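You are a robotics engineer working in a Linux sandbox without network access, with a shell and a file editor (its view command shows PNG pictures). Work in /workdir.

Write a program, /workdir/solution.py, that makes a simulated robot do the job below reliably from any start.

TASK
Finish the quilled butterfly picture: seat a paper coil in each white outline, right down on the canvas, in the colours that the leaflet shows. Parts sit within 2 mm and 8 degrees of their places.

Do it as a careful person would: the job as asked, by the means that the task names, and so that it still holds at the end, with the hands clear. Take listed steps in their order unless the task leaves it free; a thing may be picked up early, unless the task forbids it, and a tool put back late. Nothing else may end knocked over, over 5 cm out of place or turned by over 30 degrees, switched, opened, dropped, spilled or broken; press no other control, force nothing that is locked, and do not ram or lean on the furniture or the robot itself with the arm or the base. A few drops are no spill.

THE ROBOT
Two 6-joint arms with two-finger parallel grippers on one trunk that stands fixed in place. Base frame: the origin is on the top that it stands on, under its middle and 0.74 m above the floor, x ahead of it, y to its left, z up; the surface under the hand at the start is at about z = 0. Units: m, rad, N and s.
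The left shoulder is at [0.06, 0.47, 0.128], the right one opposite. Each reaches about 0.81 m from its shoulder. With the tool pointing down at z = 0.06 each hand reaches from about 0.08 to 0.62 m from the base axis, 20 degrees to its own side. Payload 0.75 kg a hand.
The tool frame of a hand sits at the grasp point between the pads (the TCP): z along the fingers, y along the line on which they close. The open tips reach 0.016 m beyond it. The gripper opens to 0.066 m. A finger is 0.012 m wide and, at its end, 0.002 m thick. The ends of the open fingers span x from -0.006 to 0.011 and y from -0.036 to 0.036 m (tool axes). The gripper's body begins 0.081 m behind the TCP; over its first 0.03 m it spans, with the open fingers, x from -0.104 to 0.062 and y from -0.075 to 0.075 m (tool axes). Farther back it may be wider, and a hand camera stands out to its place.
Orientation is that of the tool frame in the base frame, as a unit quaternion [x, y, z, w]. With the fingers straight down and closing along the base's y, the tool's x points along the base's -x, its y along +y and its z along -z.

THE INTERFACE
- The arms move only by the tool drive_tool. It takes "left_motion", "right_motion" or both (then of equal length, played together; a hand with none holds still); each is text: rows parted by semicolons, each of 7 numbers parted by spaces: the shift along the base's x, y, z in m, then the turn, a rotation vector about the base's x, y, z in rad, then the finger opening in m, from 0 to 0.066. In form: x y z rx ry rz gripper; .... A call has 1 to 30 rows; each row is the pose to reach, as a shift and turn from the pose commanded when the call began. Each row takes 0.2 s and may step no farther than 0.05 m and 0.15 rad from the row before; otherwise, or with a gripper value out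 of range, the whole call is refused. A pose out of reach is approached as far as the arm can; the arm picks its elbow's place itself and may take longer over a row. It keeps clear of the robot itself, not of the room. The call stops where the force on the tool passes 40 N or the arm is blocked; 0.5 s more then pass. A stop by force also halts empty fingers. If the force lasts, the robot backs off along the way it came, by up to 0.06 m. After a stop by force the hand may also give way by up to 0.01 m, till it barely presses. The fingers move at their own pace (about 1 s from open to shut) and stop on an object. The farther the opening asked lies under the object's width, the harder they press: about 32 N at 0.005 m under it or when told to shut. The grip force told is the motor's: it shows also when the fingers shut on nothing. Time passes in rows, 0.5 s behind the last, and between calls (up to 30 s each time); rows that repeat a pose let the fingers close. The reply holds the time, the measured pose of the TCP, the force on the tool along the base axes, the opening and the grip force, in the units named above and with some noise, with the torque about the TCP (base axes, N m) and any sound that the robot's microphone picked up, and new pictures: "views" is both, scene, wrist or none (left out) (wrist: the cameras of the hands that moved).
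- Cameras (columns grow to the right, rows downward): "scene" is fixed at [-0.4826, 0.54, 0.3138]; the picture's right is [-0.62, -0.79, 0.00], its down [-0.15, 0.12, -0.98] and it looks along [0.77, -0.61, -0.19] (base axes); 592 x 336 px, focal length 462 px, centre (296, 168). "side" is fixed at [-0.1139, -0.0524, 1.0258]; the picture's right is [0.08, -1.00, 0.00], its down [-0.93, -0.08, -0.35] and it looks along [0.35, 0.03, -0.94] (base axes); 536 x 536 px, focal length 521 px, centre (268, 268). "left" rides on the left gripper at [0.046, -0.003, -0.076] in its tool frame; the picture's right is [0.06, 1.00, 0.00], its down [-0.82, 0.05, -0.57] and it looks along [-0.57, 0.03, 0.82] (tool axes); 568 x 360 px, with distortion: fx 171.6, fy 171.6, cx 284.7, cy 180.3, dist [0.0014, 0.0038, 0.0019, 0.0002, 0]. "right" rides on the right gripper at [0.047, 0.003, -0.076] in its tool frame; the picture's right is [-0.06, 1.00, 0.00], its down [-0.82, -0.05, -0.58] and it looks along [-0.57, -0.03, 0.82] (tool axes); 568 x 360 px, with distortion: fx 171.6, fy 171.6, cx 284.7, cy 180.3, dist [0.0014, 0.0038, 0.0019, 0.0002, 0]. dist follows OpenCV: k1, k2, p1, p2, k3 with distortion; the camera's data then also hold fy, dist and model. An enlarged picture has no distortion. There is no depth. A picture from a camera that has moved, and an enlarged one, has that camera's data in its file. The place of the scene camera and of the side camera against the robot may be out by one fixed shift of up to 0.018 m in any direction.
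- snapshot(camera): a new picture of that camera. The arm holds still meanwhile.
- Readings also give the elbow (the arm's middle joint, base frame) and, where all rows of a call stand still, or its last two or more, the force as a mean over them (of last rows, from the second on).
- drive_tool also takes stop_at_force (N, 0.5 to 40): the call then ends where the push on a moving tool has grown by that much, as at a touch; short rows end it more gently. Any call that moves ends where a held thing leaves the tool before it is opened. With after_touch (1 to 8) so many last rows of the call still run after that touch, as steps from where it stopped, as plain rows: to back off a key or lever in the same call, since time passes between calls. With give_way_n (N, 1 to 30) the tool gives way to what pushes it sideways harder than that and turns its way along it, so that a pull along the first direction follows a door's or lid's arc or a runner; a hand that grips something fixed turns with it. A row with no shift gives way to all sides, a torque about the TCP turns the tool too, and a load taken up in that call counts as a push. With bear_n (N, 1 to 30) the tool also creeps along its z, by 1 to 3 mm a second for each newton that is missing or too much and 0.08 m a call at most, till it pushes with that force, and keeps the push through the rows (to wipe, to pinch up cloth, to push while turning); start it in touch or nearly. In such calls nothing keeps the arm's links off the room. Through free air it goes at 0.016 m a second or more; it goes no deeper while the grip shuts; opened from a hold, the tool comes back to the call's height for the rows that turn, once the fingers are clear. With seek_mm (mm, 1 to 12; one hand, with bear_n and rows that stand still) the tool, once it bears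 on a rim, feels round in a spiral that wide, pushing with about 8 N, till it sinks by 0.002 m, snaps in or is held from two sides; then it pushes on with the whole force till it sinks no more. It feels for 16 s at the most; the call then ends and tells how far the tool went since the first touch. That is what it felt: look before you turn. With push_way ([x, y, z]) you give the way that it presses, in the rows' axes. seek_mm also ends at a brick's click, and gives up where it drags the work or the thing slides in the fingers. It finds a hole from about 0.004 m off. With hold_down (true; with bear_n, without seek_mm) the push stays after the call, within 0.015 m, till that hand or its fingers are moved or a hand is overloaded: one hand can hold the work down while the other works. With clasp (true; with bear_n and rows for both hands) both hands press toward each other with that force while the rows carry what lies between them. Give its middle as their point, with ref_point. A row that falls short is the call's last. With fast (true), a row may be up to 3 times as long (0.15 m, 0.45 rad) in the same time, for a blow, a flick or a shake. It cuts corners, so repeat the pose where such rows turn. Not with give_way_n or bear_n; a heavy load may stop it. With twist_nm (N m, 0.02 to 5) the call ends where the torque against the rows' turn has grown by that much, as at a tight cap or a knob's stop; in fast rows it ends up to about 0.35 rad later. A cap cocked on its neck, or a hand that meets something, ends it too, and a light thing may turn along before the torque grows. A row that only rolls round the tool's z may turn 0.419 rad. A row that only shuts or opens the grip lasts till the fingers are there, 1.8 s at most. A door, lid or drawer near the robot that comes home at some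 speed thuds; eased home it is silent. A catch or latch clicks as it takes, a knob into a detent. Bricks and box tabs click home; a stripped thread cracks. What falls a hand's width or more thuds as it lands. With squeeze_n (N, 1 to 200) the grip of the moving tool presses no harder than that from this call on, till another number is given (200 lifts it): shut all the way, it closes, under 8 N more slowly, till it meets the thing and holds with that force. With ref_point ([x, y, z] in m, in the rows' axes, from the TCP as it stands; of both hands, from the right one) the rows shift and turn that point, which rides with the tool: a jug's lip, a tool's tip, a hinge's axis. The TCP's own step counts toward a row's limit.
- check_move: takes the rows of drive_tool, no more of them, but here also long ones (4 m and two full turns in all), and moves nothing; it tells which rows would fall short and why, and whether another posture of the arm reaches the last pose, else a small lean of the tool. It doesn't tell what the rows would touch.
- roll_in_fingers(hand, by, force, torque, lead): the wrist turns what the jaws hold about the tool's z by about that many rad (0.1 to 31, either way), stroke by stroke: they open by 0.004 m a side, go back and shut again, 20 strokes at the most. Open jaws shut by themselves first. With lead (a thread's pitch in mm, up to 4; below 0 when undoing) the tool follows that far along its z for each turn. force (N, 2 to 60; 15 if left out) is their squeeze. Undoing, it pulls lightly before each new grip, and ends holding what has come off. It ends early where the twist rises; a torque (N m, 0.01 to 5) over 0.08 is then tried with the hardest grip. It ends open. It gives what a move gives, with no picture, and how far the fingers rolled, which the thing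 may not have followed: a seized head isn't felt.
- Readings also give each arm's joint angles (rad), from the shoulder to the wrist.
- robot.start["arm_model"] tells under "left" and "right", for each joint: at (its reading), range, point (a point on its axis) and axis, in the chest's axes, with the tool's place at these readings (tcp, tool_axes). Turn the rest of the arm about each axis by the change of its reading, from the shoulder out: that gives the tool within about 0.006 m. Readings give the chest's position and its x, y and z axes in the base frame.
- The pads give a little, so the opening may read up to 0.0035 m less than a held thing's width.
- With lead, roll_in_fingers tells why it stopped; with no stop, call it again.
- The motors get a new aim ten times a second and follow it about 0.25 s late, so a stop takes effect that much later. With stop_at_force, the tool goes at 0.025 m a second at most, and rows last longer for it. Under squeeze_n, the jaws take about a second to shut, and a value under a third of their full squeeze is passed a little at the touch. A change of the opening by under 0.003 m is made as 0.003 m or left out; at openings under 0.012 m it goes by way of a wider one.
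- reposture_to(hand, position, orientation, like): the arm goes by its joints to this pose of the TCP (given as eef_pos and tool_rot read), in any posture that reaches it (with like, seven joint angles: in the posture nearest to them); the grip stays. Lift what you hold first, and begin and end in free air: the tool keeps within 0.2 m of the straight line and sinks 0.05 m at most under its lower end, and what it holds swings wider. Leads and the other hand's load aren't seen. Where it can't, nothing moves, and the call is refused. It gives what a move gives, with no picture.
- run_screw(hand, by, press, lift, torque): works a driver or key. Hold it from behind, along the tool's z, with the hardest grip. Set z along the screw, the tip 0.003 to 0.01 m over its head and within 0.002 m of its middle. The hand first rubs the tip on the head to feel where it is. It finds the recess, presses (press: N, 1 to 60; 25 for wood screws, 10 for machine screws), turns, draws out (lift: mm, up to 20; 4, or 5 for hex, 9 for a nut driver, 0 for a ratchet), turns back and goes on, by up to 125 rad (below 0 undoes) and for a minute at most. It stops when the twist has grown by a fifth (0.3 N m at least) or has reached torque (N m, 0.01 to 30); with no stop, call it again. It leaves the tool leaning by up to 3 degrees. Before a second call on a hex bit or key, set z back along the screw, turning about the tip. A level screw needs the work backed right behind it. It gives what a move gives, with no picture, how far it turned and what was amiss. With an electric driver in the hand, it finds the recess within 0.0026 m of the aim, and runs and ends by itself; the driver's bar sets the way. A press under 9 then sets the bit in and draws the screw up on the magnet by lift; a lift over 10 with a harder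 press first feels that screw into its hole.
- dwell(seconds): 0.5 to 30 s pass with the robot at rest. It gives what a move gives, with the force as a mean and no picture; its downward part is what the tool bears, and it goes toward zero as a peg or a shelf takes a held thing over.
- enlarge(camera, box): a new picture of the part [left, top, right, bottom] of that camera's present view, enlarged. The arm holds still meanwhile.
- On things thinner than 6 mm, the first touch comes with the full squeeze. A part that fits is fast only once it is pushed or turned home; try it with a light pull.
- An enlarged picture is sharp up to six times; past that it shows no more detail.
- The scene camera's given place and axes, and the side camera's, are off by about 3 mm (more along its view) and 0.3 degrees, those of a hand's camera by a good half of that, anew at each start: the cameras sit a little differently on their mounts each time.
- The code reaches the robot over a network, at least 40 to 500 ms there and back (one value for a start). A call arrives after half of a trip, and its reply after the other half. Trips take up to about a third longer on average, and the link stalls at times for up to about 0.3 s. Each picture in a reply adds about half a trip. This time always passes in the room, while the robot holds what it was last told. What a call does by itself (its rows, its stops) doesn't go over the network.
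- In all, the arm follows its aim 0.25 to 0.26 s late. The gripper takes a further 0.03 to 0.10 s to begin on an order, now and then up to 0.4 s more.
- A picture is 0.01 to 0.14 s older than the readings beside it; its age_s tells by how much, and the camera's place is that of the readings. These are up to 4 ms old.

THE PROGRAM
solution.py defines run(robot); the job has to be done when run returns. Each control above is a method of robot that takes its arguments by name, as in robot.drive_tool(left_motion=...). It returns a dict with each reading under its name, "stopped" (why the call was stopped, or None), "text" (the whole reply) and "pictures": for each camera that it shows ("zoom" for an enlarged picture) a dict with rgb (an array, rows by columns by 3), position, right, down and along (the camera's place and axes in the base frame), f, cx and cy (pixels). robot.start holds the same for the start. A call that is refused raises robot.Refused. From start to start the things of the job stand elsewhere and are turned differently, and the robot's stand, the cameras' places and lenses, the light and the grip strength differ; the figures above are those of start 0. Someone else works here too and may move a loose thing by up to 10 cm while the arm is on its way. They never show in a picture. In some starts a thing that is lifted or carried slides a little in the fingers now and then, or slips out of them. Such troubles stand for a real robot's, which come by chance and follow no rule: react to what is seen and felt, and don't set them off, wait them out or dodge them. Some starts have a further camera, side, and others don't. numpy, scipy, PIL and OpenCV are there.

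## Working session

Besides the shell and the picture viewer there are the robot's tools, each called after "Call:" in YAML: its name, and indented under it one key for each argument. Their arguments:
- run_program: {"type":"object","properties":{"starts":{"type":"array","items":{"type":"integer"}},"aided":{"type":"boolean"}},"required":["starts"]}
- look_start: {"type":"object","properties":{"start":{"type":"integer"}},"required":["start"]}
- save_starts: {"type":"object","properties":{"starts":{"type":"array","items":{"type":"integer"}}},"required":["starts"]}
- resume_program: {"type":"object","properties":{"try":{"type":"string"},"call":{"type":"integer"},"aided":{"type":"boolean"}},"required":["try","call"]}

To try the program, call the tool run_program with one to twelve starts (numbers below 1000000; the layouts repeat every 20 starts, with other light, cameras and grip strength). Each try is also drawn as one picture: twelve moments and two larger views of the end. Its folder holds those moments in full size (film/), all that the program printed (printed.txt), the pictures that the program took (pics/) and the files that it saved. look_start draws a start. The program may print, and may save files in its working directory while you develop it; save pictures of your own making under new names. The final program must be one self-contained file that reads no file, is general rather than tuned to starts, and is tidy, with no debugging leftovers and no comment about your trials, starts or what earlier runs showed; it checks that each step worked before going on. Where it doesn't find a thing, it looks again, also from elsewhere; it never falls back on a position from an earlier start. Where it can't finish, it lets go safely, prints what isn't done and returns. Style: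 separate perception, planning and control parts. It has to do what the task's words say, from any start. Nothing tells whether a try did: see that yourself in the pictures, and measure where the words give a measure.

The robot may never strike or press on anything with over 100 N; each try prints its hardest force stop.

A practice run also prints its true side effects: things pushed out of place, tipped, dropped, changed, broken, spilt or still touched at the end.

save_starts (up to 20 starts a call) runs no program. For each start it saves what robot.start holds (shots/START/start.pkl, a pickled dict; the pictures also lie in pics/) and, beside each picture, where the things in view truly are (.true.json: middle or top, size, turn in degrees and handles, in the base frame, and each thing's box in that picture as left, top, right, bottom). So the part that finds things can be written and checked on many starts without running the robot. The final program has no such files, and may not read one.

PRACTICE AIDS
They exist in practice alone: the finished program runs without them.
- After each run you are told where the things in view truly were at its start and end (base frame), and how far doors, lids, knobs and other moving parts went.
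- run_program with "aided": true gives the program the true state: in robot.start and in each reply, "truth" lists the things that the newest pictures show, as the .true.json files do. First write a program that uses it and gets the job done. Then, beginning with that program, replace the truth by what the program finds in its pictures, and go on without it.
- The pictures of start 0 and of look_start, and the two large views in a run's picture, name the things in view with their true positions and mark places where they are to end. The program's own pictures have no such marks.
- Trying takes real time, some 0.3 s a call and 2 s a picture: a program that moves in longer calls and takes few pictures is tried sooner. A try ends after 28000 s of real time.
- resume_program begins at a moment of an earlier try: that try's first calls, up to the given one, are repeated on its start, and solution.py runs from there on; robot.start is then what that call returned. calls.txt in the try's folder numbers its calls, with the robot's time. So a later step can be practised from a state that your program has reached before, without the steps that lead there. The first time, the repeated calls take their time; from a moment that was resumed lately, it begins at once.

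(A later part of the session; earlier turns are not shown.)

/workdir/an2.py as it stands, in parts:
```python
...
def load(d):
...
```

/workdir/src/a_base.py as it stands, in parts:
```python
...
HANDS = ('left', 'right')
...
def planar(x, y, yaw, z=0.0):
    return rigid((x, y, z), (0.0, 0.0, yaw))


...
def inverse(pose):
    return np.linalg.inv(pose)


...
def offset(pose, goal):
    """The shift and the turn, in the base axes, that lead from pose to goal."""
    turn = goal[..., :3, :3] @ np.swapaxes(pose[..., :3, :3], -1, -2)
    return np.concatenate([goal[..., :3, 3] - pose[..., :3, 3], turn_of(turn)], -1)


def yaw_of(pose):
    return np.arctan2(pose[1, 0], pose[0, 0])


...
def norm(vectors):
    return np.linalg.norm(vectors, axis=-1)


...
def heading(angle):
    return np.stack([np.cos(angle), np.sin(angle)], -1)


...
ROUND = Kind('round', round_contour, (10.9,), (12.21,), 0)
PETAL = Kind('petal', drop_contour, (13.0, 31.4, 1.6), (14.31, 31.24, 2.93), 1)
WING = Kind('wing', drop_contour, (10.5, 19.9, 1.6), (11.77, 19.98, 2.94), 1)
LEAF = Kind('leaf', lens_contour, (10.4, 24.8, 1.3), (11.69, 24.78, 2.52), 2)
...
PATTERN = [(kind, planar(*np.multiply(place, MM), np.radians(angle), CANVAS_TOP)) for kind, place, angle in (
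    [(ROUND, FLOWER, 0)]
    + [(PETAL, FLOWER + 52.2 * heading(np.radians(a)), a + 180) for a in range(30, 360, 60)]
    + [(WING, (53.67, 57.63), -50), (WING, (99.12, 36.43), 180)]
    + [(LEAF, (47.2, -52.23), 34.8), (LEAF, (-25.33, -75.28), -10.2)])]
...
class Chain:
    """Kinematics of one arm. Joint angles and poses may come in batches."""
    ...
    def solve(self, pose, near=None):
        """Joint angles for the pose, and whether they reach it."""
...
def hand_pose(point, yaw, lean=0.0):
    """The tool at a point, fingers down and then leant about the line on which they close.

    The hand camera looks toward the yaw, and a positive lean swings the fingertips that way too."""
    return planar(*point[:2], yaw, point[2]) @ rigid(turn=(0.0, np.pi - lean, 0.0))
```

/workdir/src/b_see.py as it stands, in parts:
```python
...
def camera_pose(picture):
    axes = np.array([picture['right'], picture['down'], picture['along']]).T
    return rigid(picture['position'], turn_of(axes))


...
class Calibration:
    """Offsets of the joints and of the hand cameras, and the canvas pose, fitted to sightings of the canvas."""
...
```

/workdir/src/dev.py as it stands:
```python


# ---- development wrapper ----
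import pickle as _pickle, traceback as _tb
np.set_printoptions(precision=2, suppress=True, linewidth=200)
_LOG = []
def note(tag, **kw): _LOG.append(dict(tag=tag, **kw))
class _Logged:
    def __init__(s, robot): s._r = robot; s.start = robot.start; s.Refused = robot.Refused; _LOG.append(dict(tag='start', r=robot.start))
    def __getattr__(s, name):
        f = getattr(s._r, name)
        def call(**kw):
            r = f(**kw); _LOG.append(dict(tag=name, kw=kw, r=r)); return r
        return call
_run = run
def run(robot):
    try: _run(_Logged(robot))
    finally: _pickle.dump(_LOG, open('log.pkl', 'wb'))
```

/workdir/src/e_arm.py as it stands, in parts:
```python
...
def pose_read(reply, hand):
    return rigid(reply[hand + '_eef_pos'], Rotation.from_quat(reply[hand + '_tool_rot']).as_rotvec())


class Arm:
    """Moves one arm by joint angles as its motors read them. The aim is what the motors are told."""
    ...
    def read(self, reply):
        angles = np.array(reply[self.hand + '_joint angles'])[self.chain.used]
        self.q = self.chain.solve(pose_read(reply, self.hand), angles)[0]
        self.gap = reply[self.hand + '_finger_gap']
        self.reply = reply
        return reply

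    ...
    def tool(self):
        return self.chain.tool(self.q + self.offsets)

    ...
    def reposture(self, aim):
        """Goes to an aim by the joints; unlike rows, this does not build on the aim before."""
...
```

View /workdir/v/a.png

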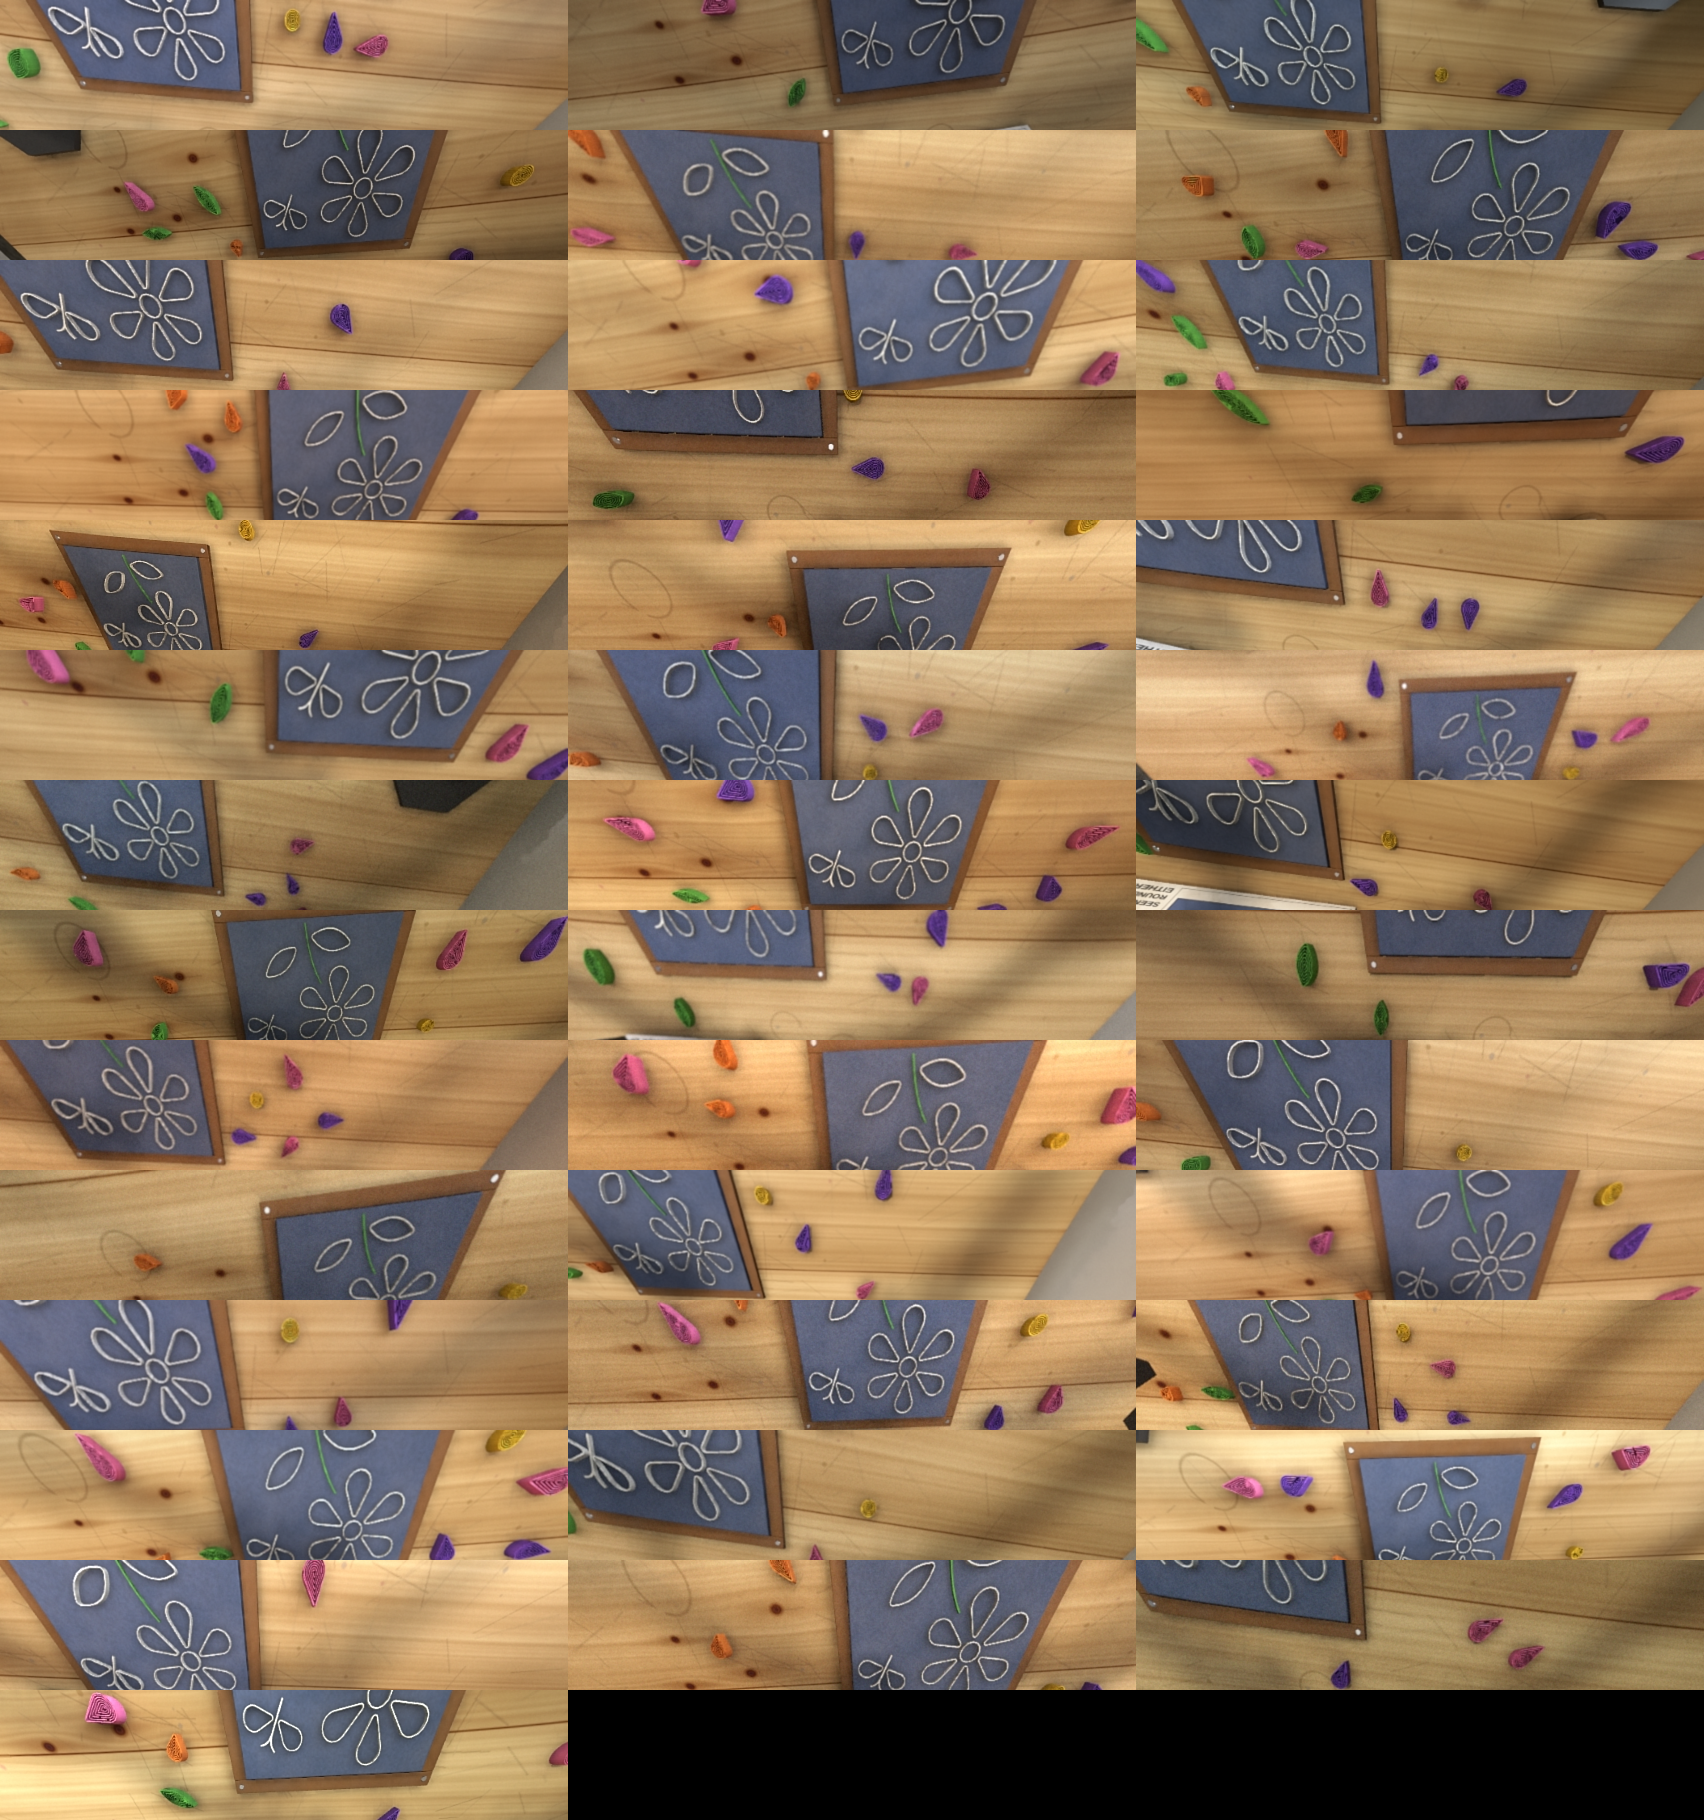

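```bash
cd /workdir; python3 -c "
import pickle
L=[e for e in pickle.load(open('runs/010_start0/log.pkl','rb')) if 'kw' in e]
print(L[10]['kw']['left_motion'].replace(';','\n'));print(L[10]['r']['text']);print(L[8]['r']['text']);print(L[21]['r']['text'])
"; grep -h -i "short" runs/00*/printed.txt | sort | uniq | cut -c1-400 | head -12
```

```text
-0.005703 -0.004500 -0.002780 0.036583 0.036415 0.078865 0.066000
-0.010861 -0.008736 -0.005346 0.071988 0.064970 0.162775 0.066000
-0.015497 -0.012795 -0.007637 0.104731 0.085812 0.251542 0.066000
-0.019644 -0.016757 -0.009596 0.133363 0.099270 0.344889 0.066000
-0.023350 -0.020697 -0.011171 0.156499 0.105844 0.442458 0.066000
-0.026674 -0.024681 -0.012312 0.172835 0.106201 0.543809 0.066000
-0.029685 -0.028764 -0.012977 0.181174 0.101159 0.648429 0.066000
-0.032463 -0.032992 -0.013126 0.180441 0.091676 0.755736 0.066000
-0.035091 -0.037399 -0.012726 0.169699 0.078833 0.865083 0.066000
-0.037662 -0.042006 -0.011753 0.148164 0.063824 0.975766 0.066000
-0.040270 -0.046822 -0.010186 0.115217 0.047932 1.087031 0.066000
time: 17.2
left_eef_pos: [0.1755, 0.0445, 0.0932]
left_tool_rot: [0.407, 0.904, -0.077, 0.108]
left_force: [-1.9, 8.8, -2.5]
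left_ft_torque: [-0.26, -0.01, 0.01]
left_finger_gap: 0.0659
left_grip_force: 0.0
left_joint angles: [1.34, 0.199, 0.0, 1.799, -0.098, 0.894, 0.545]
left_elbow: [0.0869, 0.3552, 0.41]
left hand out of reach, approached as far as the arm can: row 7 (row 7: the arm would meet the robot's body; short by 0.006 m and 0.122 rad)
right_eef_pos: [0.2402, -0.3297, 0.1952]
right_tool_rot: [-0.001, 1.0, -0.007, -0.006]
right_force: [2.2, 1.0, -1.2]
right_ft_torque: [0.02, 0.0, 0.03]
right_finger_gap: 0.0659
right_grip_force: 0.1
right_joint angles: [0.663, -0.414, 0.0, 2.091, -0.002, 1.484, 0.661]
right_elbow: [0.008, -0.5109, 0.427]
left joints allow a turn about the tool's z of: [1.047, -2.443]
chest position: [0.0, 0.0, 0.1281]
chest axes: [[1.0, 0.0, 0.0], [0.0, 1.0, 0.0], [0.0, 0.0, 1.0]]
time: 14.8
left_eef_pos: [0.2018, 0.0645, 0.0976]
left_tool_rot: [0.625, 0.75, -0.153, 0.151]
left_force: [3.2, -7.6, -0.5]
left_ft_torque: [0.18, 0.06, -0.1]
left_finger_gap: 0.0659
left_grip_force: 0.0
left_joint angles: [1.175, 0.086, 0.0, 1.981, 0.208, 0.672, -0.353]
left_elbow: [0.093, 0.3911, 0.4221]
right_eef_pos: [0.2403, -0.3297, 0.1952]
right_tool_rot: [-0.001, 1.0, -0.007, -0.006]
right_force: [2.0, 1.9, 0.1]
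right_ft_torque: [0.0, 0.04, -0.02]
right_finger_gap: 0.0659
right_grip_force: 0.0
right_joint angles: [0.663, -0.414, 0.0, 2.091, -0.002, 1.484, 0.66]
right_elbow: [0.008, -0.5109, 0.427]
left joints allow a turn about the tool's z of: [2.618, -3.316]
chest position: [0.0, 0.0, 0.1281]
chest axes: [[1.0, 0.0, 0.0], [0.0, 1.0, 0.0], [0.0, 0.0, 1.0]]
time: 35.7
left_eef_pos: [0.2185, 0.1533, 0.0302]
left_tool_rot: [0.494, 0.861, -0.121, 0.016]
left_force: [-1.5, 0.8, 2.1]
left_mean force: [-0.09, -0.69, 3.34]
left_ft_torque: [-0.14, -0.13, 0.05]
left_finger_gap: 0.0
left_grip_force: 21.9
left_joint angles: [0.995, 0.124, 0.0, 2.152, 0.295, 0.749, -0.253]
left_elbow: [0.112, 0.3889, 0.418]
right_eef_pos: [0.2399, -0.33, 0.1957]
right_tool_rot: [-0.002, 1.0, -0.006, -0.005]
right_force: [1.7, 0.9, 0.8]
right_mean force: [1.49, 0.96, -0.11]
right_ft_torque: [-0.01, 0.01, 0.04]
right_finger_gap: 0.0659
right_grip_force: 0.1
right_joint angles: [0.665, -0.417, 0.0, 2.091, -0.003, 1.484, 0.661]
right_elbow: [0.0069, -0.5109, 0.4261]
left joints allow a turn about the tool's z of: [2.793, -3.316]
chest position: [0.0, 0.0, 0.1281]
chest axes: [[1.0, 0.0, 0.0], [0.0, 1.0, 0.0], [0.0, 0.0, 1.0]]
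{'stopped': None, 'text': 'left hand would fall short: row 2, 3 (row 2: the arm is stretched; short by 0.469 m and 0.0 rad; no clear posture reaches the last pose from here)', 'left hand would fall short': 'row 2, 3 (row 2: the arm is stretched; short by 0.469 m and 0.0 rad; no clear posture reaches the last pose from here)', 'pictures': {}}
```

View /workdir/runs/010_start0/film.png

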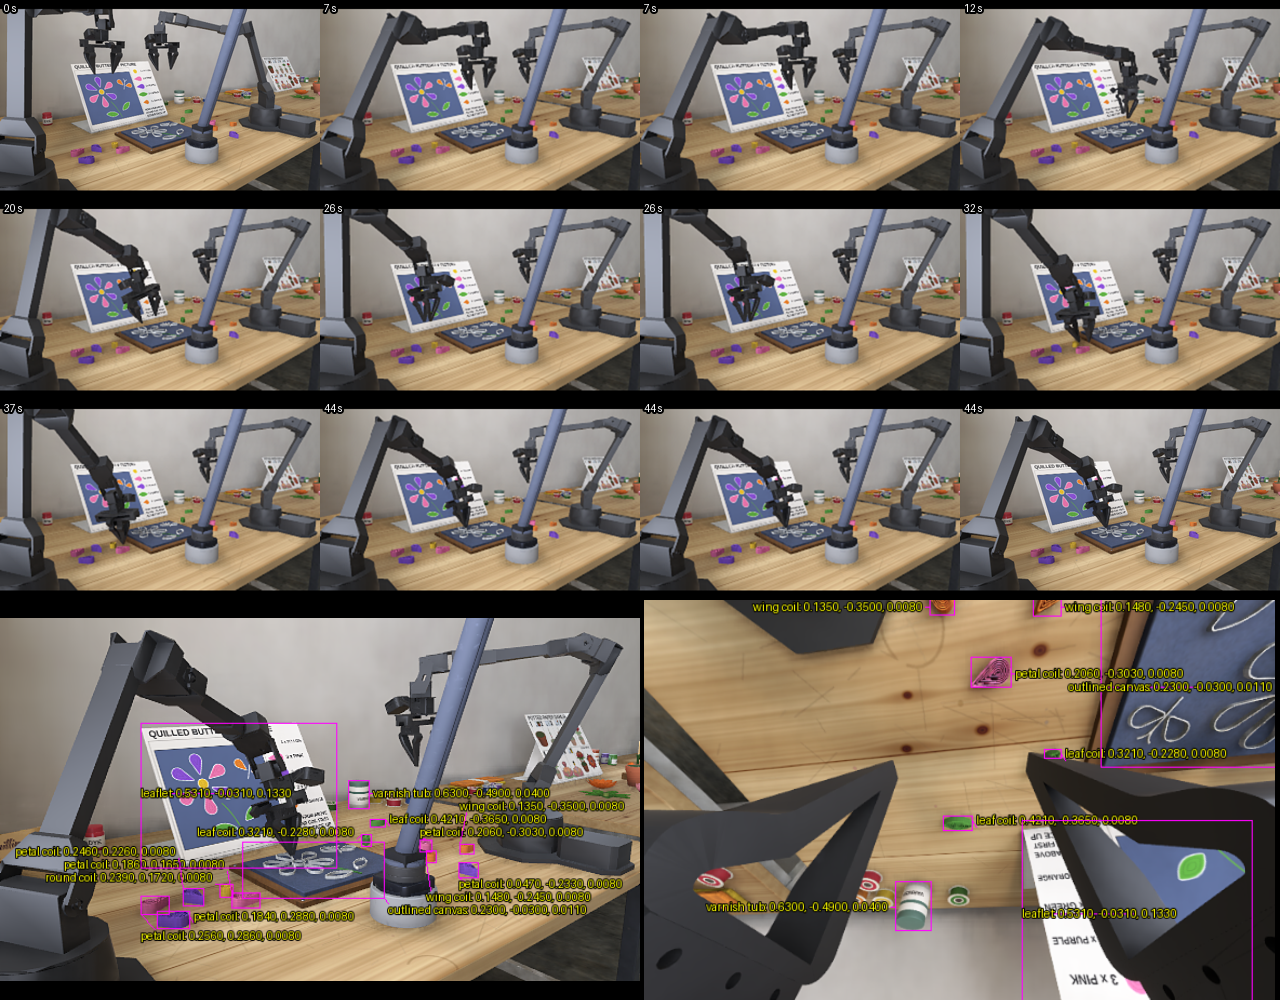

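```bash
cd /workdir; cat > src/x2.py <<'EOF'

import time
def run(robot):
    st=robot.start
    cal=Calibration({h:Chain(st,h) for h in HANDS},{h:inverse(pose_read(st,h))@camera_pose(st['pictures'][h]) for h in HANDS})
    arms={h:Arm(robot,h,cal) for h in HANDS}
    for h in HANDS: arms[h].reposture(arms[h].chain.solve(hand_pose(np.array([.3,.4*(1 if h=='left' else -1),.2]),0))[0])
    a=arms['left'];home=a.chain.tool(a.aim)
    def probe(kind,z,yaw,lean,az,centre,r0,r1):
        P=[hand_pose(np.r_[centre+r*heading(az),z],yaw,lean) for r in np.linspace(r0,r1,28)]
        mid=hand_pose(np.array([.3,.3,.15]),yaw/2,lean/2)
        rows=offset(home,np.array([mid]+P))
        r=robot.check_move(left_motion=';'.join(' '.join('%.6f'%v for v in (*row,.04)) for row in rows))
        note('probe',kind=kind,z=z,yaw=yaw,lean=lean,az=az,P=np.array(P),text=r['text'])
    for z in(.024,.08,.2):
        for az in(.2,.9,1.57):
            for yaw in np.arange(-3,1.6,.75):
                probe('pole',z,yaw,0,az,np.zeros(2),.27,0)
    for az in(.5,1.3):
        for yaw in np.arange(-3,1.6,.75):
            for lean in(-.45,.45): probe('pole',.024,yaw,lean,az,np.zeros(2),.27,0)
    for z in(.024,.08):
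        for az in(-1.6,-.8,0):
            for yaw in np.arange(-3,1.6,.75):
                probe('base',z,yaw,0,az,np.array([.06,.47]),.3,.03)
EOF
cat src/a_base.py src/b_see.py src/c_coil.py src/e_arm.py src/x2.py src/dev.py > solution.py; python3 -c "import solution"
```

```text
(no output)
```

Call:
run_program:
  starts: [0]
  aided: true

```text
start 0: the program ran to its end; ended at 25 s after 135 calls; force stops 0; side effects: none; picture: runs/011_start0/film.png
truly, at the start (base frame, m): round coil middle [0.237, 0.167, 0.008], turned 118.0 degrees; petal coil middle [0.256, 0.286, 0.008], turned 100.0 degrees; petal coil middle [0.184, 0.288, 0.008], turned -119.0 degrees; petal coil middle [0.047, -0.233, 0.008], turned -14.0 degrees; petal coil middle [0.186, 0.165, 0.008], turned 78.0 degrees; petal coil middle [0.206, -0.303, 0.008], turned 108.0 degrees; petal coil middle [0.246, 0.226, 0.008], turned 13.0 degrees; leaf coil middle [0.321, -0.228, 0.008], turned 139.0 degrees; leaf coil middle [0.421, -0.365, 0.008], turned -98.0 degrees; wing coil middle [0.148, -0.245, 0.008], turned 134.0 degrees; wing coil middle [0.135, -0.35, 0.008], turned 63.0 degrees; leaflet middle [0.531, -0.031, 0.133], turned -86.0 degrees; outlined canvas middle [0.23, -0.03, 0.011], turned -90.0 degrees; dye tub middle [0.66, 0.27, 0.027], turned -105.0 degrees
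truly, at the end (base frame, m): round coil middle [0.237, 0.167, 0.008], turned 118.0 degrees; petal coil middle [0.256, 0.286, 0.008], turned 100.0 degrees; petal coil middle [0.184, 0.288, 0.008], turned -119.0 degrees; petal coil middle [0.047, -0.233, 0.008], turned -14.0 degrees; petal coil middle [0.186, 0.165, 0.008], turned 78.0 degrees; petal coil middle [0.206, -0.303, 0.008], turned 108.0 degrees; petal coil middle [0.246, 0.226, 0.008], turned 13.0 degrees; leaf coil middle [0.321, -0.228, 0.008], turned 139.0 degrees; leaf coil middle [0.421, -0.365, 0.008], turned -98.0 degrees; wing coil middle [0.148, -0.245, 0.008], turned 134.0 degrees; wing coil middle [0.135, -0.35, 0.008], turned 63.0 degrees; quilling class sign middle [0.63, 0.42, 0.036], turned -74.0 degrees; varnish tub middle [0.63, -0.49, 0.04], turned -90.0 degrees; ribbon reel middle [0.575, -0.59, 0.011], turned -90.0 degrees; dye tub middle [0.585, 0.605, 0.027], turned -60.0 degrees; ribbon reel middle [0.65, -0.39, 0.011], turned -90.0 degrees
```

```bash
cd /workdir; python3 -c "
import pickle,re
L=[e for e in pickle.load(open('runs/011_start0/log.pkl','rb')) if e['tag']=='probe']
print(L[0]['text']);print(L[5]['text']);print(L[-1]['text'])
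last=None
for e in L:
    k=(e['kind'],e['z'],e['az'])
    if k!=last: print();print(k,end=': ');last=k
    m=re.search(r'\(row (\d+): ([^;]*);',e['text'])
    if not m: print('ok',end=' ');continue
    r0=.27 if e['kind']=='pole' else .3
    print('%.2f%s'%(r0-(int(m[1])-2)*.01,'' if 'body' in m[2] else '['+m[2][:22]+']'),end=' ')
"
```

```text
left hand would fall short: row 13, 14, 15, 16, 17, 18, 19, 20, 21, 22, 23, 24, 25, 26, 27, 28, 29 (row 13: the arm would meet the robot's body; short by 0.006 m and 0.0 rad; no clear posture reaches the last pose from here)
left hand would fall short: row 13, 14, 15, 16, 17, 18, 19, 20, 21, 22, 23, 24, 25, 26, 27, 28, 29 (row 13: the arm would meet the robot's body; short by 0.006 m and 0.0 rad; no clear posture reaches the last pose from here)
left hand would fall short: row 17, 18, 19, 20, 21, 22, 23, 24, 25, 26, 27, 28, 29 (row 17: the arm would meet the robot's body; short by 0.004 m and 0.0 rad; no clear posture reaches the last pose from here)

('pole', 0.024, 0.2): 0.16 0.16 0.16 0.16 0.16 0.16 0.16 
('pole', 0.024, 0.9): 0.20 0.20 0.20 0.20 0.20 0.20 0.20 
('pole', 0.024, 1.57): 0.27 0.27 0.27 0.27 0.27 0.27 0.27 
('pole', 0.08, 0.2): 0.16 0.16 0.16 0.16 0.16 0.16 0.16 
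('pole', 0.08, 0.9): 0.20 0.20 0.20 0.20 0.20 0.20 0.20 
('pole', 0.08, 1.57): 0.27 0.27 0.27 0.27 0.27 0.27 0.27 
('pole', 0.2, 0.2): 0.16 0.16 0.16 0.16 0.16 0.16 0.16 
('pole', 0.2, 0.9): 0.20 0.20 0.20 0.20 0.20 0.20 0.20 
('pole', 0.2, 1.57): 0.27 0.27 0.27 0.27 0.27 0.27 0.27 
('pole', 0.024, 0.5): 0.25 0.07 0.24 0.09 0.18 0.15 0.11 0.21 0.08 0.25 0.09 0.24 0.14 0.19 
('pole', 0.024, 1.3): 0.27 0.16 0.27 0.19 0.27 0.27 0.24 0.27 0.16 0.27 0.18 0.27 0.27 0.27 
('base', 0.024, -1.6): 0.30 0.30 0.30 0.30 0.30 0.30 0.30 
('base', 0.024, -0.8): 0.17 0.17 0.16 0.13 0.17 0.17 0.17 
('base', 0.024, 0): 0.15 0.17 0.17 0.16 0.13 0.16 0.16 
('base', 0.08, -1.6): 0.30 0.30 0.30 0.30 0.30 0.30 0.30 
('base', 0.08, -0.8): 0.15 0.15 0.14 0.12 0.15 0.15 0.14 
('base', 0.08, 0): 0.12 0.14 0.15 0.14 0.12 0.14 0.15 
```

```bash
cd /workdir; cat > src/x2.py <<'EOF'

def run(robot):
    st=robot.start
    cal=Calibration({h:Chain(st,h) for h in HANDS},{h:inverse(pose_read(st,h))@camera_pose(st['pictures'][h]) for h in HANDS})
    arms={h:Arm(robot,h,cal) for h in HANDS}
    for h in HANDS: arms[h].reposture(arms[h].chain.solve(hand_pose(np.array([.3,.4*(1 if h=='left' else -1),.2]),0))[0])
    for h,sg in(('left',1),('right',-1)):
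      a=arms[h];home=a.chain.tool(a.aim)
      def probe(P,tag):
        rows=offset(home,np.array(P))
        r=robot.check_move(**{h+'_motion':';'.join(' '.join('%.6f'%v for v in (*row,.04)) for row in rows)})
        print(h,tag,r['text'])
      for r in(.2,.3,.38):
        for az in(80,95,115):
            p=np.r_[a.chain.shoulder[:2]+r*heading(-sg*np.radians(az)),.03]
            probe([hand_pose(p,-sg*1.0)],(r,az))
      for r in(.2,.3,.45):
        for z in(.03,.2):
          for s2 in(1,-1):
            probe([hand_pose(np.r_[a.chain.shoulder[:2]+r*heading(-s2*sg*az),z],-s2*sg*az) for az in np.radians(np.arange(0,150,5))],('arc',r,z,s2))
      probe([hand_pose(np.array([.075,.027*sg,.06]),0)],'spec')
      probe([hand_pose(np.array([.1,.036*sg,.06]),0)],'spec')
EOF
cat src/a_base.py src/b_see.py src/c_coil.py src/e_arm.py src/x2.py src/dev.py > solution.py; python3 -c "import solution"
```

```text
(no output)
```

Call:
run_program:
  starts: [0]
  aided: true

```text
start 0: the program ran to its end; ended at 11 s after 48 calls; force stops 0; side effects: none; picture: runs/012_start0/film.png
truly, at the start (base frame, m): round coil middle [0.237, 0.167, 0.008], turned 118.0 degrees; petal coil middle [0.256, 0.286, 0.008], turned 100.0 degrees; petal coil middle [0.184, 0.288, 0.008], turned -119.0 degrees; petal coil middle [0.047, -0.233, 0.008], turned -14.0 degrees; petal coil middle [0.186, 0.165, 0.008], turned 78.0 degrees; petal coil middle [0.206, -0.303, 0.008], turned 108.0 degrees; petal coil middle [0.246, 0.226, 0.008], turned 13.0 degrees; leaf coil middle [0.321, -0.228, 0.008], turned 139.0 degrees; leaf coil middle [0.421, -0.365, 0.008], turned -98.0 degrees; wing coil middle [0.148, -0.245, 0.008], turned 134.0 degrees; wing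 coil middle [0.135, -0.35, 0.008], turned 63.0 degrees; leaflet middle [0.531, -0.031, 0.133], turned -86.0 degrees; outlined canvas middle [0.23, -0.03, 0.011], turned -90.0 degrees; dye tub middle [0.66, 0.27, 0.027], turned -105.0 degrees
truly, at the end (base frame, m): round coil middle [0.237, 0.167, 0.008], turned 118.0 degrees; petal coil middle [0.256, 0.286, 0.008], turned 100.0 degrees; petal coil middle [0.184, 0.288, 0.008], turned -119.0 degrees; petal coil middle [0.047, -0.233, 0.008], turned -14.0 degrees; petal coil middle [0.186, 0.165, 0.008], turned 78.0 degrees; petal coil middle [0.206, -0.303, 0.008], turned 108.0 degrees; petal coil middle [0.246, 0.226, 0.008], turned 13.0 degrees; leaf coil middle [0.321, -0.228, 0.008], turned 139.0 degrees; leaf coil middle [0.421, -0.365, 0.008], turned -98.0 degrees; wing coil middle [0.148, -0.245, 0.008], turned 134.0 degrees; wing coil middle [0.135, -0.35, 0.008], turned 63.0 degrees; quilling class sign middle [0.63, 0.42, 0.036], turned -74.0 degrees; varnish tub middle [0.63, -0.49, 0.04], turned -90.0 degrees; ribbon reel middle [0.575, -0.59, 0.011], turned -90.0 degrees; dye tub middle [0.585, 0.605, 0.027], turned -60.0 degrees; ribbon reel middle [0.65, -0.39, 0.011], turned -90.0 degrees
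 last pose from here)
right ('arc', 0.3, 0.03, 1) right hand would fall short: row 17, 18, 19, 20, 21, 22, 23, 24, 25, 26, 27, 28, 29, 30 (row 17: the arm would meet the robot's body; short by 0.017 m and 0.052 rad; no clear posture reaches the last pose from here)
right ('arc', 0.3, 0.03, -1) right hand would fall short: row 15, 16, 17, 18, 19, 20, 21, 22, 23, 24, 25, 26, 27, 28, 29, 30 (row 15: the arm would meet the robot's body; short by 0.024 m and 0.087 rad; no clear posture reaches the last pose from here)
right ('arc', 0.3, 0.2, 1) right hand would fall short: row 17, 18, 19, 20, 21, 22, 23, 24, 25, 26, 27, 28, 29, 30 (row 17: the arm would meet the robot's body; short by 0.017 m and 0.052 rad; no clear posture reaches the last pose from here)
right ('arc', 0.3, 0.2, -1) right hand would fall short: row 15, 16, 17, 18, 19, 20, 21, 22, 23, 24, 25, 26, 27, 28, 29, 30 (row 15: the arm would meet the robot's body; short by 0.023 m and 0.07 rad; no clear posture reaches the last pose from here)
right ('arc', 0.45, 0.03, 1) right hand would fall short: row 17, 18, 19, 20, 21, 22, 23, 24, 25, 26, 27, 28, 29, 30 (row 17: the arm would meet the robot's body; short by 0.025 m and 0.052 rad; no clear posture reaches the last pose from here)
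right ('arc', 0.45, 0.03, -1) right hand would fall short: row 15, 16, 17, 18, 19, 20, 21, 22, 23, 24, 25, 26, 27, 28, 29, 30 (row 15: the arm would meet the robot's body; short by 0.035 m and 0.087 rad; no clear posture reaches the last pose from here)
right ('arc', 0.45, 0.2, 1) right hand would fall short: row 17, 18, 19, 20, 21, 22, 23, 24, 25, 26, 27, 28, 29, 30 (row 17: the arm would meet the robot's body; short by 0.026 m and 0.052 rad; no clear posture reaches the last pose from here)
right ('arc', 0.45, 0.2, -1) right hand would fall short: row 15, 16, 17, 18, 19, 20, 21, 22, 23, 24, 25, 26, 27, 28, 29, 30 (row 15: the arm would meet the robot's body; short by 0.036 m and 0.087 rad; no clear posture reaches the last pose from here)
right spec right hand would fall short: row 1 (row 1: the arm would meet the robot's body; short by 0.13 m and 0.0 rad; no clear posture reaches the last pose from here; it does with the tool turned by [0.0, 0.524, 0.0] rad about the base axes)
right spec right hand would fall short: row 1 (row 1: the arm would meet the robot's body; short by 0.096 m and 0.0 rad; no clear posture reaches the last pose from here; it does with the tool turned by [0.0, 0.524, 0.0] rad about the base axes)
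```

```bash
cd /workdir; sed -E 's/(row [0-9]+), [0-9, ]+/\1.. /' runs/012_start0/printed.txt | cut -c1-330
```

```text
left (0.2, 80) left hand would fall short: row 1 (row 1: the arm would meet the robot's body; short by 0.016 m and 0.052 rad; no clear posture reaches the last pose from here; it does with the tool turned by [-0.14, 0.227, 0.0] rad about the base axes)
left (0.2, 95) left hand would fall short: row 1 (row 1: the arm would meet the robot's body; short by 0.075 m and 0.227 rad; no clear posture reaches the last pose from here; it does with the tool turned by [-0.279, 0.436, 0.0] rad about the base axes)
left (0.2, 115) left hand would fall short: row 1 (row 1: the arm would meet the robot's body; short by 0.139 m and 0.349 rad; no clear posture reaches the last pose from here)
left (0.3, 80) left hand would fall short: row 1 (row 1: the arm would meet the robot's body; short by 0.026 m and 0.07 rad; no clear posture reaches the last pose from here; it does with the tool turned by [-0.14, 0.227, 0.0] rad about the base axes)
left (0.3, 95) left hand would fall short: row 1 (row 1: the arm would meet the robot's body; short by 0.117 m and 0.297 rad; no clear posture reaches the last pose from here; it does with the tool turned by [-0.279, 0.436, 0.0] rad about the base axes)
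left (0.3, 115) left hand would fall short: row 1 (row 1: the arm would meet the robot's body; short by 0.209 m and 0.471 rad; no clear posture reaches the last pose from here)
left (0.38, 80) left hand would fall short: row 1 (row 1: the arm would meet the robot's body; short by 0.034 m and 0.087 rad; no clear posture reaches the last pose from here; it does with the tool turned by [-0.14, 0.227, 0.0] rad about the base axes)
left (0.38, 95) left hand would fall short: row 1 (row 1: the arm would meet the robot's body; short by 0.158 m and 0.349 rad; no clear posture reaches the last pose from here)
left (0.38, 115) left hand would fall short: row 1 (row 1: the arm would meet the robot's body; short by 0.267 m and 0.524 rad; no clear posture reaches the last pose from here)
left ('arc', 0.2, 0.03, 1) left hand would fall short: row 17.. (row 17: the arm would meet the robot's body; short by 0.012 m and 0.052 rad; no clear posture reaches the last pose from here)
left ('arc', 0.2, 0.03, -1) left hand would fall short: row 15.. (row 15: the arm would meet the robot's body; short by 0.016 m and 0.087 rad; no clear posture reaches the last pose from here)
left ('arc', 0.2, 0.2, 1) left hand would fall short: row 17.. (row 17: the arm would meet the robot's body; short by 0.012 m and 0.052 rad; no clear posture reaches the last pose from here)
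left ('arc', 0.2, 0.2, -1) left hand would fall short: row 15.. (row 15: the arm would meet the robot's body; short by 0.017 m and 0.087 rad; no clear posture reaches the last pose from here)
left ('arc', 0.3, 0.03, 1) left hand would fall short: row 17.. (row 17: the arm would meet the robot's body; short by 0.017 m and 0.052 rad; no clear posture reaches the last pose from here)
left ('arc', 0.3, 0.03, -1) left hand would fall short: row 15.. (row 15: the arm would meet the robot's body; short by 0.024 m and 0.087 rad; no clear posture reaches the last pose from here)
left ('arc', 0.3, 0.2, 1) left hand would fall short: row 17.. (row 17: the arm would meet the robot's body; short by 0.017 m and 0.052 rad; no clear posture reaches the last pose from here)
left ('arc', 0.3, 0.2, -1) left hand would fall short: row 15.. (row 15: the arm would meet the robot's body; short by 0.024 m and 0.087 rad; no clear posture reaches the last pose from here)
left ('arc', 0.45, 0.03, 1) left hand would fall short: row 17.. (row 17: the arm would meet the robot's body; short by 0.025 m and 0.052 rad; no clear posture reaches the last pose from here)
left ('arc', 0.45, 0.03, -1) left hand would fall short: row 15.. (row 15: the arm would meet the robot's body; short by 0.035 m and 0.087 rad; no clear posture reaches the last pose from here)
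left ('arc', 0.45, 0.2, 1) left hand would fall short: row 17.. (row 17: the arm would meet the robot's body; short by 0.026 m and 0.052 rad; no clear posture reaches the last pose from here)
left ('arc', 0.45, 0.2, -1) left hand would fall short: row 15.. (row 15: the arm would meet the robot's body; short by 0.035 m and 0.087 rad; no clear posture reaches the last pose from here)
left spec left hand would fall short: row 1 (row 1: the arm would meet the robot's body; short by 0.131 m and 0.0 rad; no clear posture reaches the last pose from here; it does with the tool turned by [0.0, 0.524, 0.0] rad about the base axes)
left spec left hand would fall short: row 1 (row 1: the arm would meet the robot's body; short by 0.095 m and 0.0 rad; no clear posture reaches the last pose from here; it does with the tool turned by [-0.367, 0.367, 0.0] rad about the base axes)
right (0.2, 80) right hand would fall short: row 1 (row 1: the arm would meet the robot's body; short by 0.015 m and 0.052 rad; no clear posture reaches the last pose from here; it does with the tool turned by [-0.227, 0.14, 0.0] rad about the base axes)
right (0.2, 95) right hand would fall short: row 1 (row 1: the arm would meet the robot's body; short by 0.075 m and 0.227 rad; no clear posture reaches the last pose from here; it does with the tool turned by [-0.105, 0.506, 0.0] rad about the base axes)
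right (0.2, 115) right hand would fall short: row 1 (row 1: the arm would meet the robot's body; short by 0.139 m and 0.349 rad; no clear posture reaches the last pose from here)
right (0.3, 80) right hand would fall short: row 1 (row 1: the arm would meet the robot's body; short by 0.024 m and 0.07 rad; no clear posture reaches the last pose from here; it does with the tool turned by [-0.227, 0.14, 0.0] rad about the base axes)
right (0.3, 95) right hand would fall short: row 1 (row 1: the arm would meet the robot's body; short by 0.117 m and 0.297 rad; no clear posture reaches the last pose from here; it does with the tool turned by [0.279, 0.436, 0.0] rad about the base axes)
right (0.3, 115) right hand would fall short: row 1 (row 1: the arm would meet the robot's body; short by 0.207 m and 0.454 rad; no clear posture reaches the last pose from here)
right (0.38, 80) right hand would fall short: row 1 (row 1: the arm would meet the robot's body; short by 0.035 m and 0.087 rad; no clear posture reaches the last pose from here; it does with the tool turned by [-0.052, 0.262, 0.0] rad about the base axes)
right (0.38, 95) right hand would fall short: row 1 (row 1: the arm would meet the robot's body; short by 0.156 m and 0.349 rad; no clear posture reaches the last pose from here)
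right (0.38, 115) right hand would fall short: row 1 (row 1: the arm would meet the robot's body; short by 0.267 m and 0.524 rad; no clear posture reaches the last pose from here)
right ('arc', 0.2, 0.03, 1) right hand would fall short: row 17.. (row 17: the arm would meet the robot's body; short by 0.012 m and 0.052 rad; no clear posture reaches the last pose from here)
right ('arc', 0.2, 0.03, -1) right hand would fall short: row 15.. (row 15: the arm would meet the robot's body; short by 0.016 m and 0.087 rad; no clear posture reaches the last pose from here)
right ('arc', 0.2, 0.2, 1) right hand would fall short: row 17.. (row 17: the arm would meet the robot's body; short by 0.012 m and 0.052 rad; no clear posture reaches the last pose from here)
right ('arc', 0.2, 0.2, -1) right hand would fall short: row 15.. (row 15: the arm would meet the robot's body; short by 0.016 m and 0.07 rad; no clear posture reaches the last pose from here)
right ('arc', 0.3, 0.03, 1) right hand would fall short: row 17.. (row 17: the arm would meet the robot's body; short by 0.017 m and 0.052 rad; no clear posture reaches the last pose from here)
right ('arc', 0.3, 0.03, -1) right hand would fall short: row 15.. (row 15: the arm would meet the robot's body; short by 0.024 m and 0.087 rad; no clear posture reaches the last pose from here)
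right ('arc', 0.3, 0.2, 1) right hand would fall short: row 17.. (row 17: the arm would meet the robot's body; short by 0.017 m and 0.052 rad; no clear posture reaches the last pose from here)
right ('arc', 0.3, 0.2, -1) right hand would fall short: row 15.. (row 15: the arm would meet the robot's body; short by 0.023 m and 0.07 rad; no clear posture reaches the last pose from here)
right ('arc', 0.45, 0.03, 1) right hand would fall short: row 17.. (row 17: the arm would meet the robot's body; short by 0.025 m and 0.052 rad; no clear posture reaches the last pose from here)
right ('arc', 0.45, 0.03, -1) right hand would fall short: row 15.. (row 15: the arm would meet the robot's body; short by 0.035 m and 0.087 rad; no clear posture reaches the last pose from here)
right ('arc', 0.45, 0.2, 1) right hand would fall short: row 17.. (row 17: the arm would meet the robot's body; short by 0.026 m and 0.052 rad; no clear posture reaches the last pose from here)
right ('arc', 0.45, 0.2, -1) right hand would fall short: row 15.. (row 15: the arm would meet the robot's body; short by 0.036 m and 0.087 rad; no clear posture reaches the last pose from here)
right spec right hand would fall short: row 1 (row 1: the arm would meet the robot's body; short by 0.13 m and 0.0 rad; no clear posture reaches the last pose from here; it does with the tool turned by [0.0, 0.524, 0.0] rad about the base axes)
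right spec right hand would fall short: row 1 (row 1: the arm would meet the robot's body; short by 0.096 m and 0.0 rad; no clear posture reaches the last pose from here; it does with the tool turned by [0.0, 0.524, 0.0] rad about the base axes)
```

```bash
cd /workdir
cat > truth.py <<'EOF'
import json,glob,pickle,numpy as np
def truth(s):
    T={}
    for f in glob.glob(f'/workdir/shots/{s}/pics/*.true.json'):
        d=json.load(open(f))
        for t in (d if isinstance(d,list) else d['things']):
            T[(t['name'],tuple(t['centre']))]=t
    return list(T.values())
EOF
head -c 600 shots/0/pics/000_side.true.json; echo
cat > t_reach.py <<'EOF'
from truth import *
exec(open('src/a_base.py').read())
KN={'round coil':ROUND,'petal coil':PETAL,'wing coil':WING,'leaf coil':LEAF}
def over(p):
    o=[]
    for sg in(1,-1):
        d=p[:2]-(.06,.47*sg);r=norm(d);b=np.arctan2(-sg*d[1],d[0]);o.append((r,np.degrees(b),r*np.sin(b-np.radians(76))))
    return o
for s in range(20):
    T=truth(s);c=[t for t in T if t['name']=='outlined canvas'][0]['centre'];C=planar(c[0],c[1],-np.pi/2)
    print('layout',s,c[:2],sum(t['name'] in KN for t in T))
    for t in T:
        if t['name'] in KN:
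            k=KN[t['name']];p=np.array(t['centre'][:2])-heading(np.radians(t['yaw']))*{PETAL:.01,WING:.0055}.get(k,0)
            o=over(p)
            if not any(r<.585 and e<0 for r,b,e in o): print('    coil',k.name,p.round(3),t['yaw'],['r %.2f b %.0f e %.0f'%(r,b,e*1e3) for r,b,e in o if r<.7])
    for i,(k,P) in enumerate(PATTERN):
        p=(C@P)[:2,3];o=over(p)
        if not any(r<.585 and e<0 for r,b,e in o): print('    OUT',i,k.name,p.round(3),round(np.degrees(yaw_of(C@P))),['r %.2f b %.0f e %.0f'%(r,b,e*1e3) for r,b,e in o if r<.7])
EOF
python3 t_reach.py
```

```text
{"time_s": 0.0, "things": [{"name": "round coil", "centre": [0.237, 0.167, 0.008], "size": [0.022, 0.022, 0.015], "yaw": 118.0, "tilt": 0, "foot_top_z": [0.0, 0.015], "box": [169, 271, 180, 283]}, {"name": "petal coil", "centre": [0.256, 0.286, 0.008], "size": [0.046, 0.026, 0.015], "yaw": 100.0, "tilt": 0, "foot_top_z": [0.0, 0.015], "box": [108, 258, 131, 272]}, {"name": "petal coil", "centre": [0.184, 0.288, 0.008], "size": [0.046, 0.026, 0.015], "yaw": -119.0, "tilt": 0, "foot_top_z": [0.0, 0.015], "box": [103, 290, 123, 307]}, {"name": "petal coil", "centre": [0.047, -0.233, 0.008], "size
layout 0 [0.23, -0.03] 11
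    coil petal [ 0.037 -0.231] -14.0 ['r 0.24 b 95 e 80']
    OUT 10 leaf [ 0.155 -0.005] -100 ['r 0.48 b 79 e 23', 'r 0.47 b 78 e 21']
layout 1 [0.23, -0.03] 11
    coil petal [ 0.1   -0.228] 42.0 ['r 0.70 b 87 e 130', 'r 0.25 b 81 e 20']
    coil wing [ 0.008 -0.242] 10.0 ['r 0.23 b 103 e 106']
    OUT 10 leaf [ 0.155 -0.005] -100 ['r 0.48 b 79 e 23', 'r 0.47 b 78 e 21']
layout 2 [0.33, -0.03] 11
layout 3 [0.28, 0.02] 11
    coil petal [0.093 0.18 ] 58.0 ['r 0.29 b 84 e 39', 'r 0.65 b 87 e 125']
    coil wing [ 0.094 -0.223] 34.0 ['r 0.69 b 87 e 134', 'r 0.25 b 82 e 26']
layout 4 [0.28, 0.02] 11
    coil petal [0.056 0.294] 27.0 ['r 0.18 b 91 e 46']
layout 5 [0.18, -0.03] 11
    coil petal [ 0.045 -0.204] -137.0 ['r 0.67 b 91 e 177', 'r 0.27 b 93 e 79']
    coil petal [0.008 0.133] -85.0 ['r 0.34 b 99 e 132', 'r 0.61 b 95 e 196']
    OUT 5 petal [0.15  0.012] 0 ['r 0.47 b 79 e 23', 'r 0.49 b 79 e 29']
    OUT 9 leaf [ 0.128 -0.077] -55 ['r 0.55 b 83 e 67', 'r 0.40 b 80 e 29']
    OUT 10 leaf [ 0.105 -0.005] -100 ['r 0.48 b 85 e 71', 'r 0.47 b 85 e 69']
layout 6 [0.33, 0.07] 11
    coil petal [0.112 0.246] 78.0 ['r 0.23 b 77 e 4']
    coil leaf [ 0.517 -0.008] -72.0 ['r 0.66 b 46 e -328', 'r 0.65 b 45 e -332']
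layout 7 [0.23, -0.03] 11
    coil petal [ 0.022 -0.209] 117.0 ['r 0.68 b 93 e 202', 'r 0.26 b 98 e 100']
    coil wing [ 0.02  -0.329] 22.0 ['r 0.15 b 106 e 73']
    OUT 10 leaf [ 0.155 -0.005] -100 ['r 0.48 b 79 e 23', 'r 0.47 b 78 e 21']
layout 8 [0.33, -0.08] 11
    coil petal [0.521 0.074] -91.0 ['r 0.61 b 41 e -352']
layout 9 [0.23, -0.03] 11
    coil round [0.128 0.158] -100.0 ['r 0.32 b 78 e 9', 'r 0.63 b 84 e 86']
    coil wing [-0.002 -0.134] 8.0 ['r 0.61 b 96 e 207', 'r 0.34 b 101 e 142']
    OUT 10 leaf [ 0.155 -0.005] -100 ['r 0.48 b 79 e 23', 'r 0.47 b 78 e 21']
layout 10 [0.28, 0.02] 11
    coil petal [ 0.106 -0.023] -73.0 ['r 0.50 b 85 e 75', 'r 0.45 b 84 e 63']
    coil wing [ 0.1   -0.241] -57.0 ['r 0.23 b 80 e 16']
layout 11 [0.18, -0.03] 11
    coil round [0.088 0.223] 60.0 ['r 0.25 b 84 e 33', 'r 0.69 b 88 e 140']
    coil petal [-0.028 -0.166] 13.0 ['r 0.64 b 98 e 239', 'r 0.32 b 106 e 159']
    coil petal [0.028 0.205] -92.0 ['r 0.27 b 97 e 95', 'r 0.68 b 93 e 194']
    OUT 5 petal [0.15  0.012] 0 ['r 0.47 b 79 e 23', 'r 0.49 b 79 e 29']
    OUT 9 leaf [ 0.128 -0.077] -55 ['r 0.55 b 83 e 67', 'r 0.40 b 80 e 29']
    OUT 10 leaf [ 0.105 -0.005] -100 ['r 0.48 b 85 e 71', 'r 0.47 b 85 e 69']
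layout 12 [0.28, 0.02] 11
    coil petal [ 0.065 -0.081] 124.0 ['r 0.55 b 90 e 129', 'r 0.39 b 89 e 90']
layout 13 [0.33, 0.07] 11
    coil petal [ 0.147 -0.008] 2.0 ['r 0.49 b 80 e 31', 'r 0.47 b 79 e 27']
    coil petal [0.124 0.206] 150.0 ['r 0.27 b 76 e 2', 'r 0.68 b 85 e 102']
layout 14 [0.28, 0.02] 11
    coil petal [-0.001  0.236] -38.0 ['r 0.24 b 105 e 116']
    coil wing [ 0.091 -0.249] 113.0 ['r 0.22 b 82 e 23']
layout 15 [0.28, -0.08] 11
    coil petal [ 0.112 -0.161] -72.0 ['r 0.63 b 85 e 102', 'r 0.31 b 80 e 24']
    coil petal [0.115 0.153] -91.0 ['r 0.32 b 80 e 23', 'r 0.63 b 85 e 97']
    coil wing [ 0.024 -0.254] 105.0 ['r 0.22 b 99 e 87']
layout 16 [0.28, 0.02] 11
    coil petal [ 0.034 -0.102] 29.0 ['r 0.57 b 93 e 163', 'r 0.37 b 94 e 114']
    coil wing [ 0.069 -0.176] -168.0 ['r 0.65 b 89 e 147', 'r 0.29 b 88 e 62']
layout 17 [0.28, -0.03] 11
layout 18 [0.33, 0.07] 11
    coil petal [ 0.142 -0.015] -111.0 ['r 0.49 b 80 e 38', 'r 0.46 b 80 e 31']
layout 19 [0.23, -0.03] 11
    coil petal [ 0.041 -0.142] -37.0 ['r 0.61 b 92 e 166', 'r 0.33 b 93 e 98']
    coil wing [ 0.071 -0.305] 103.0 ['r 0.17 b 86 e 29']
    OUT 10 leaf [ 0.155 -0.005] -100 ['r 0.48 b 79 e 23', 'r 0.47 b 78 e 21']
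```

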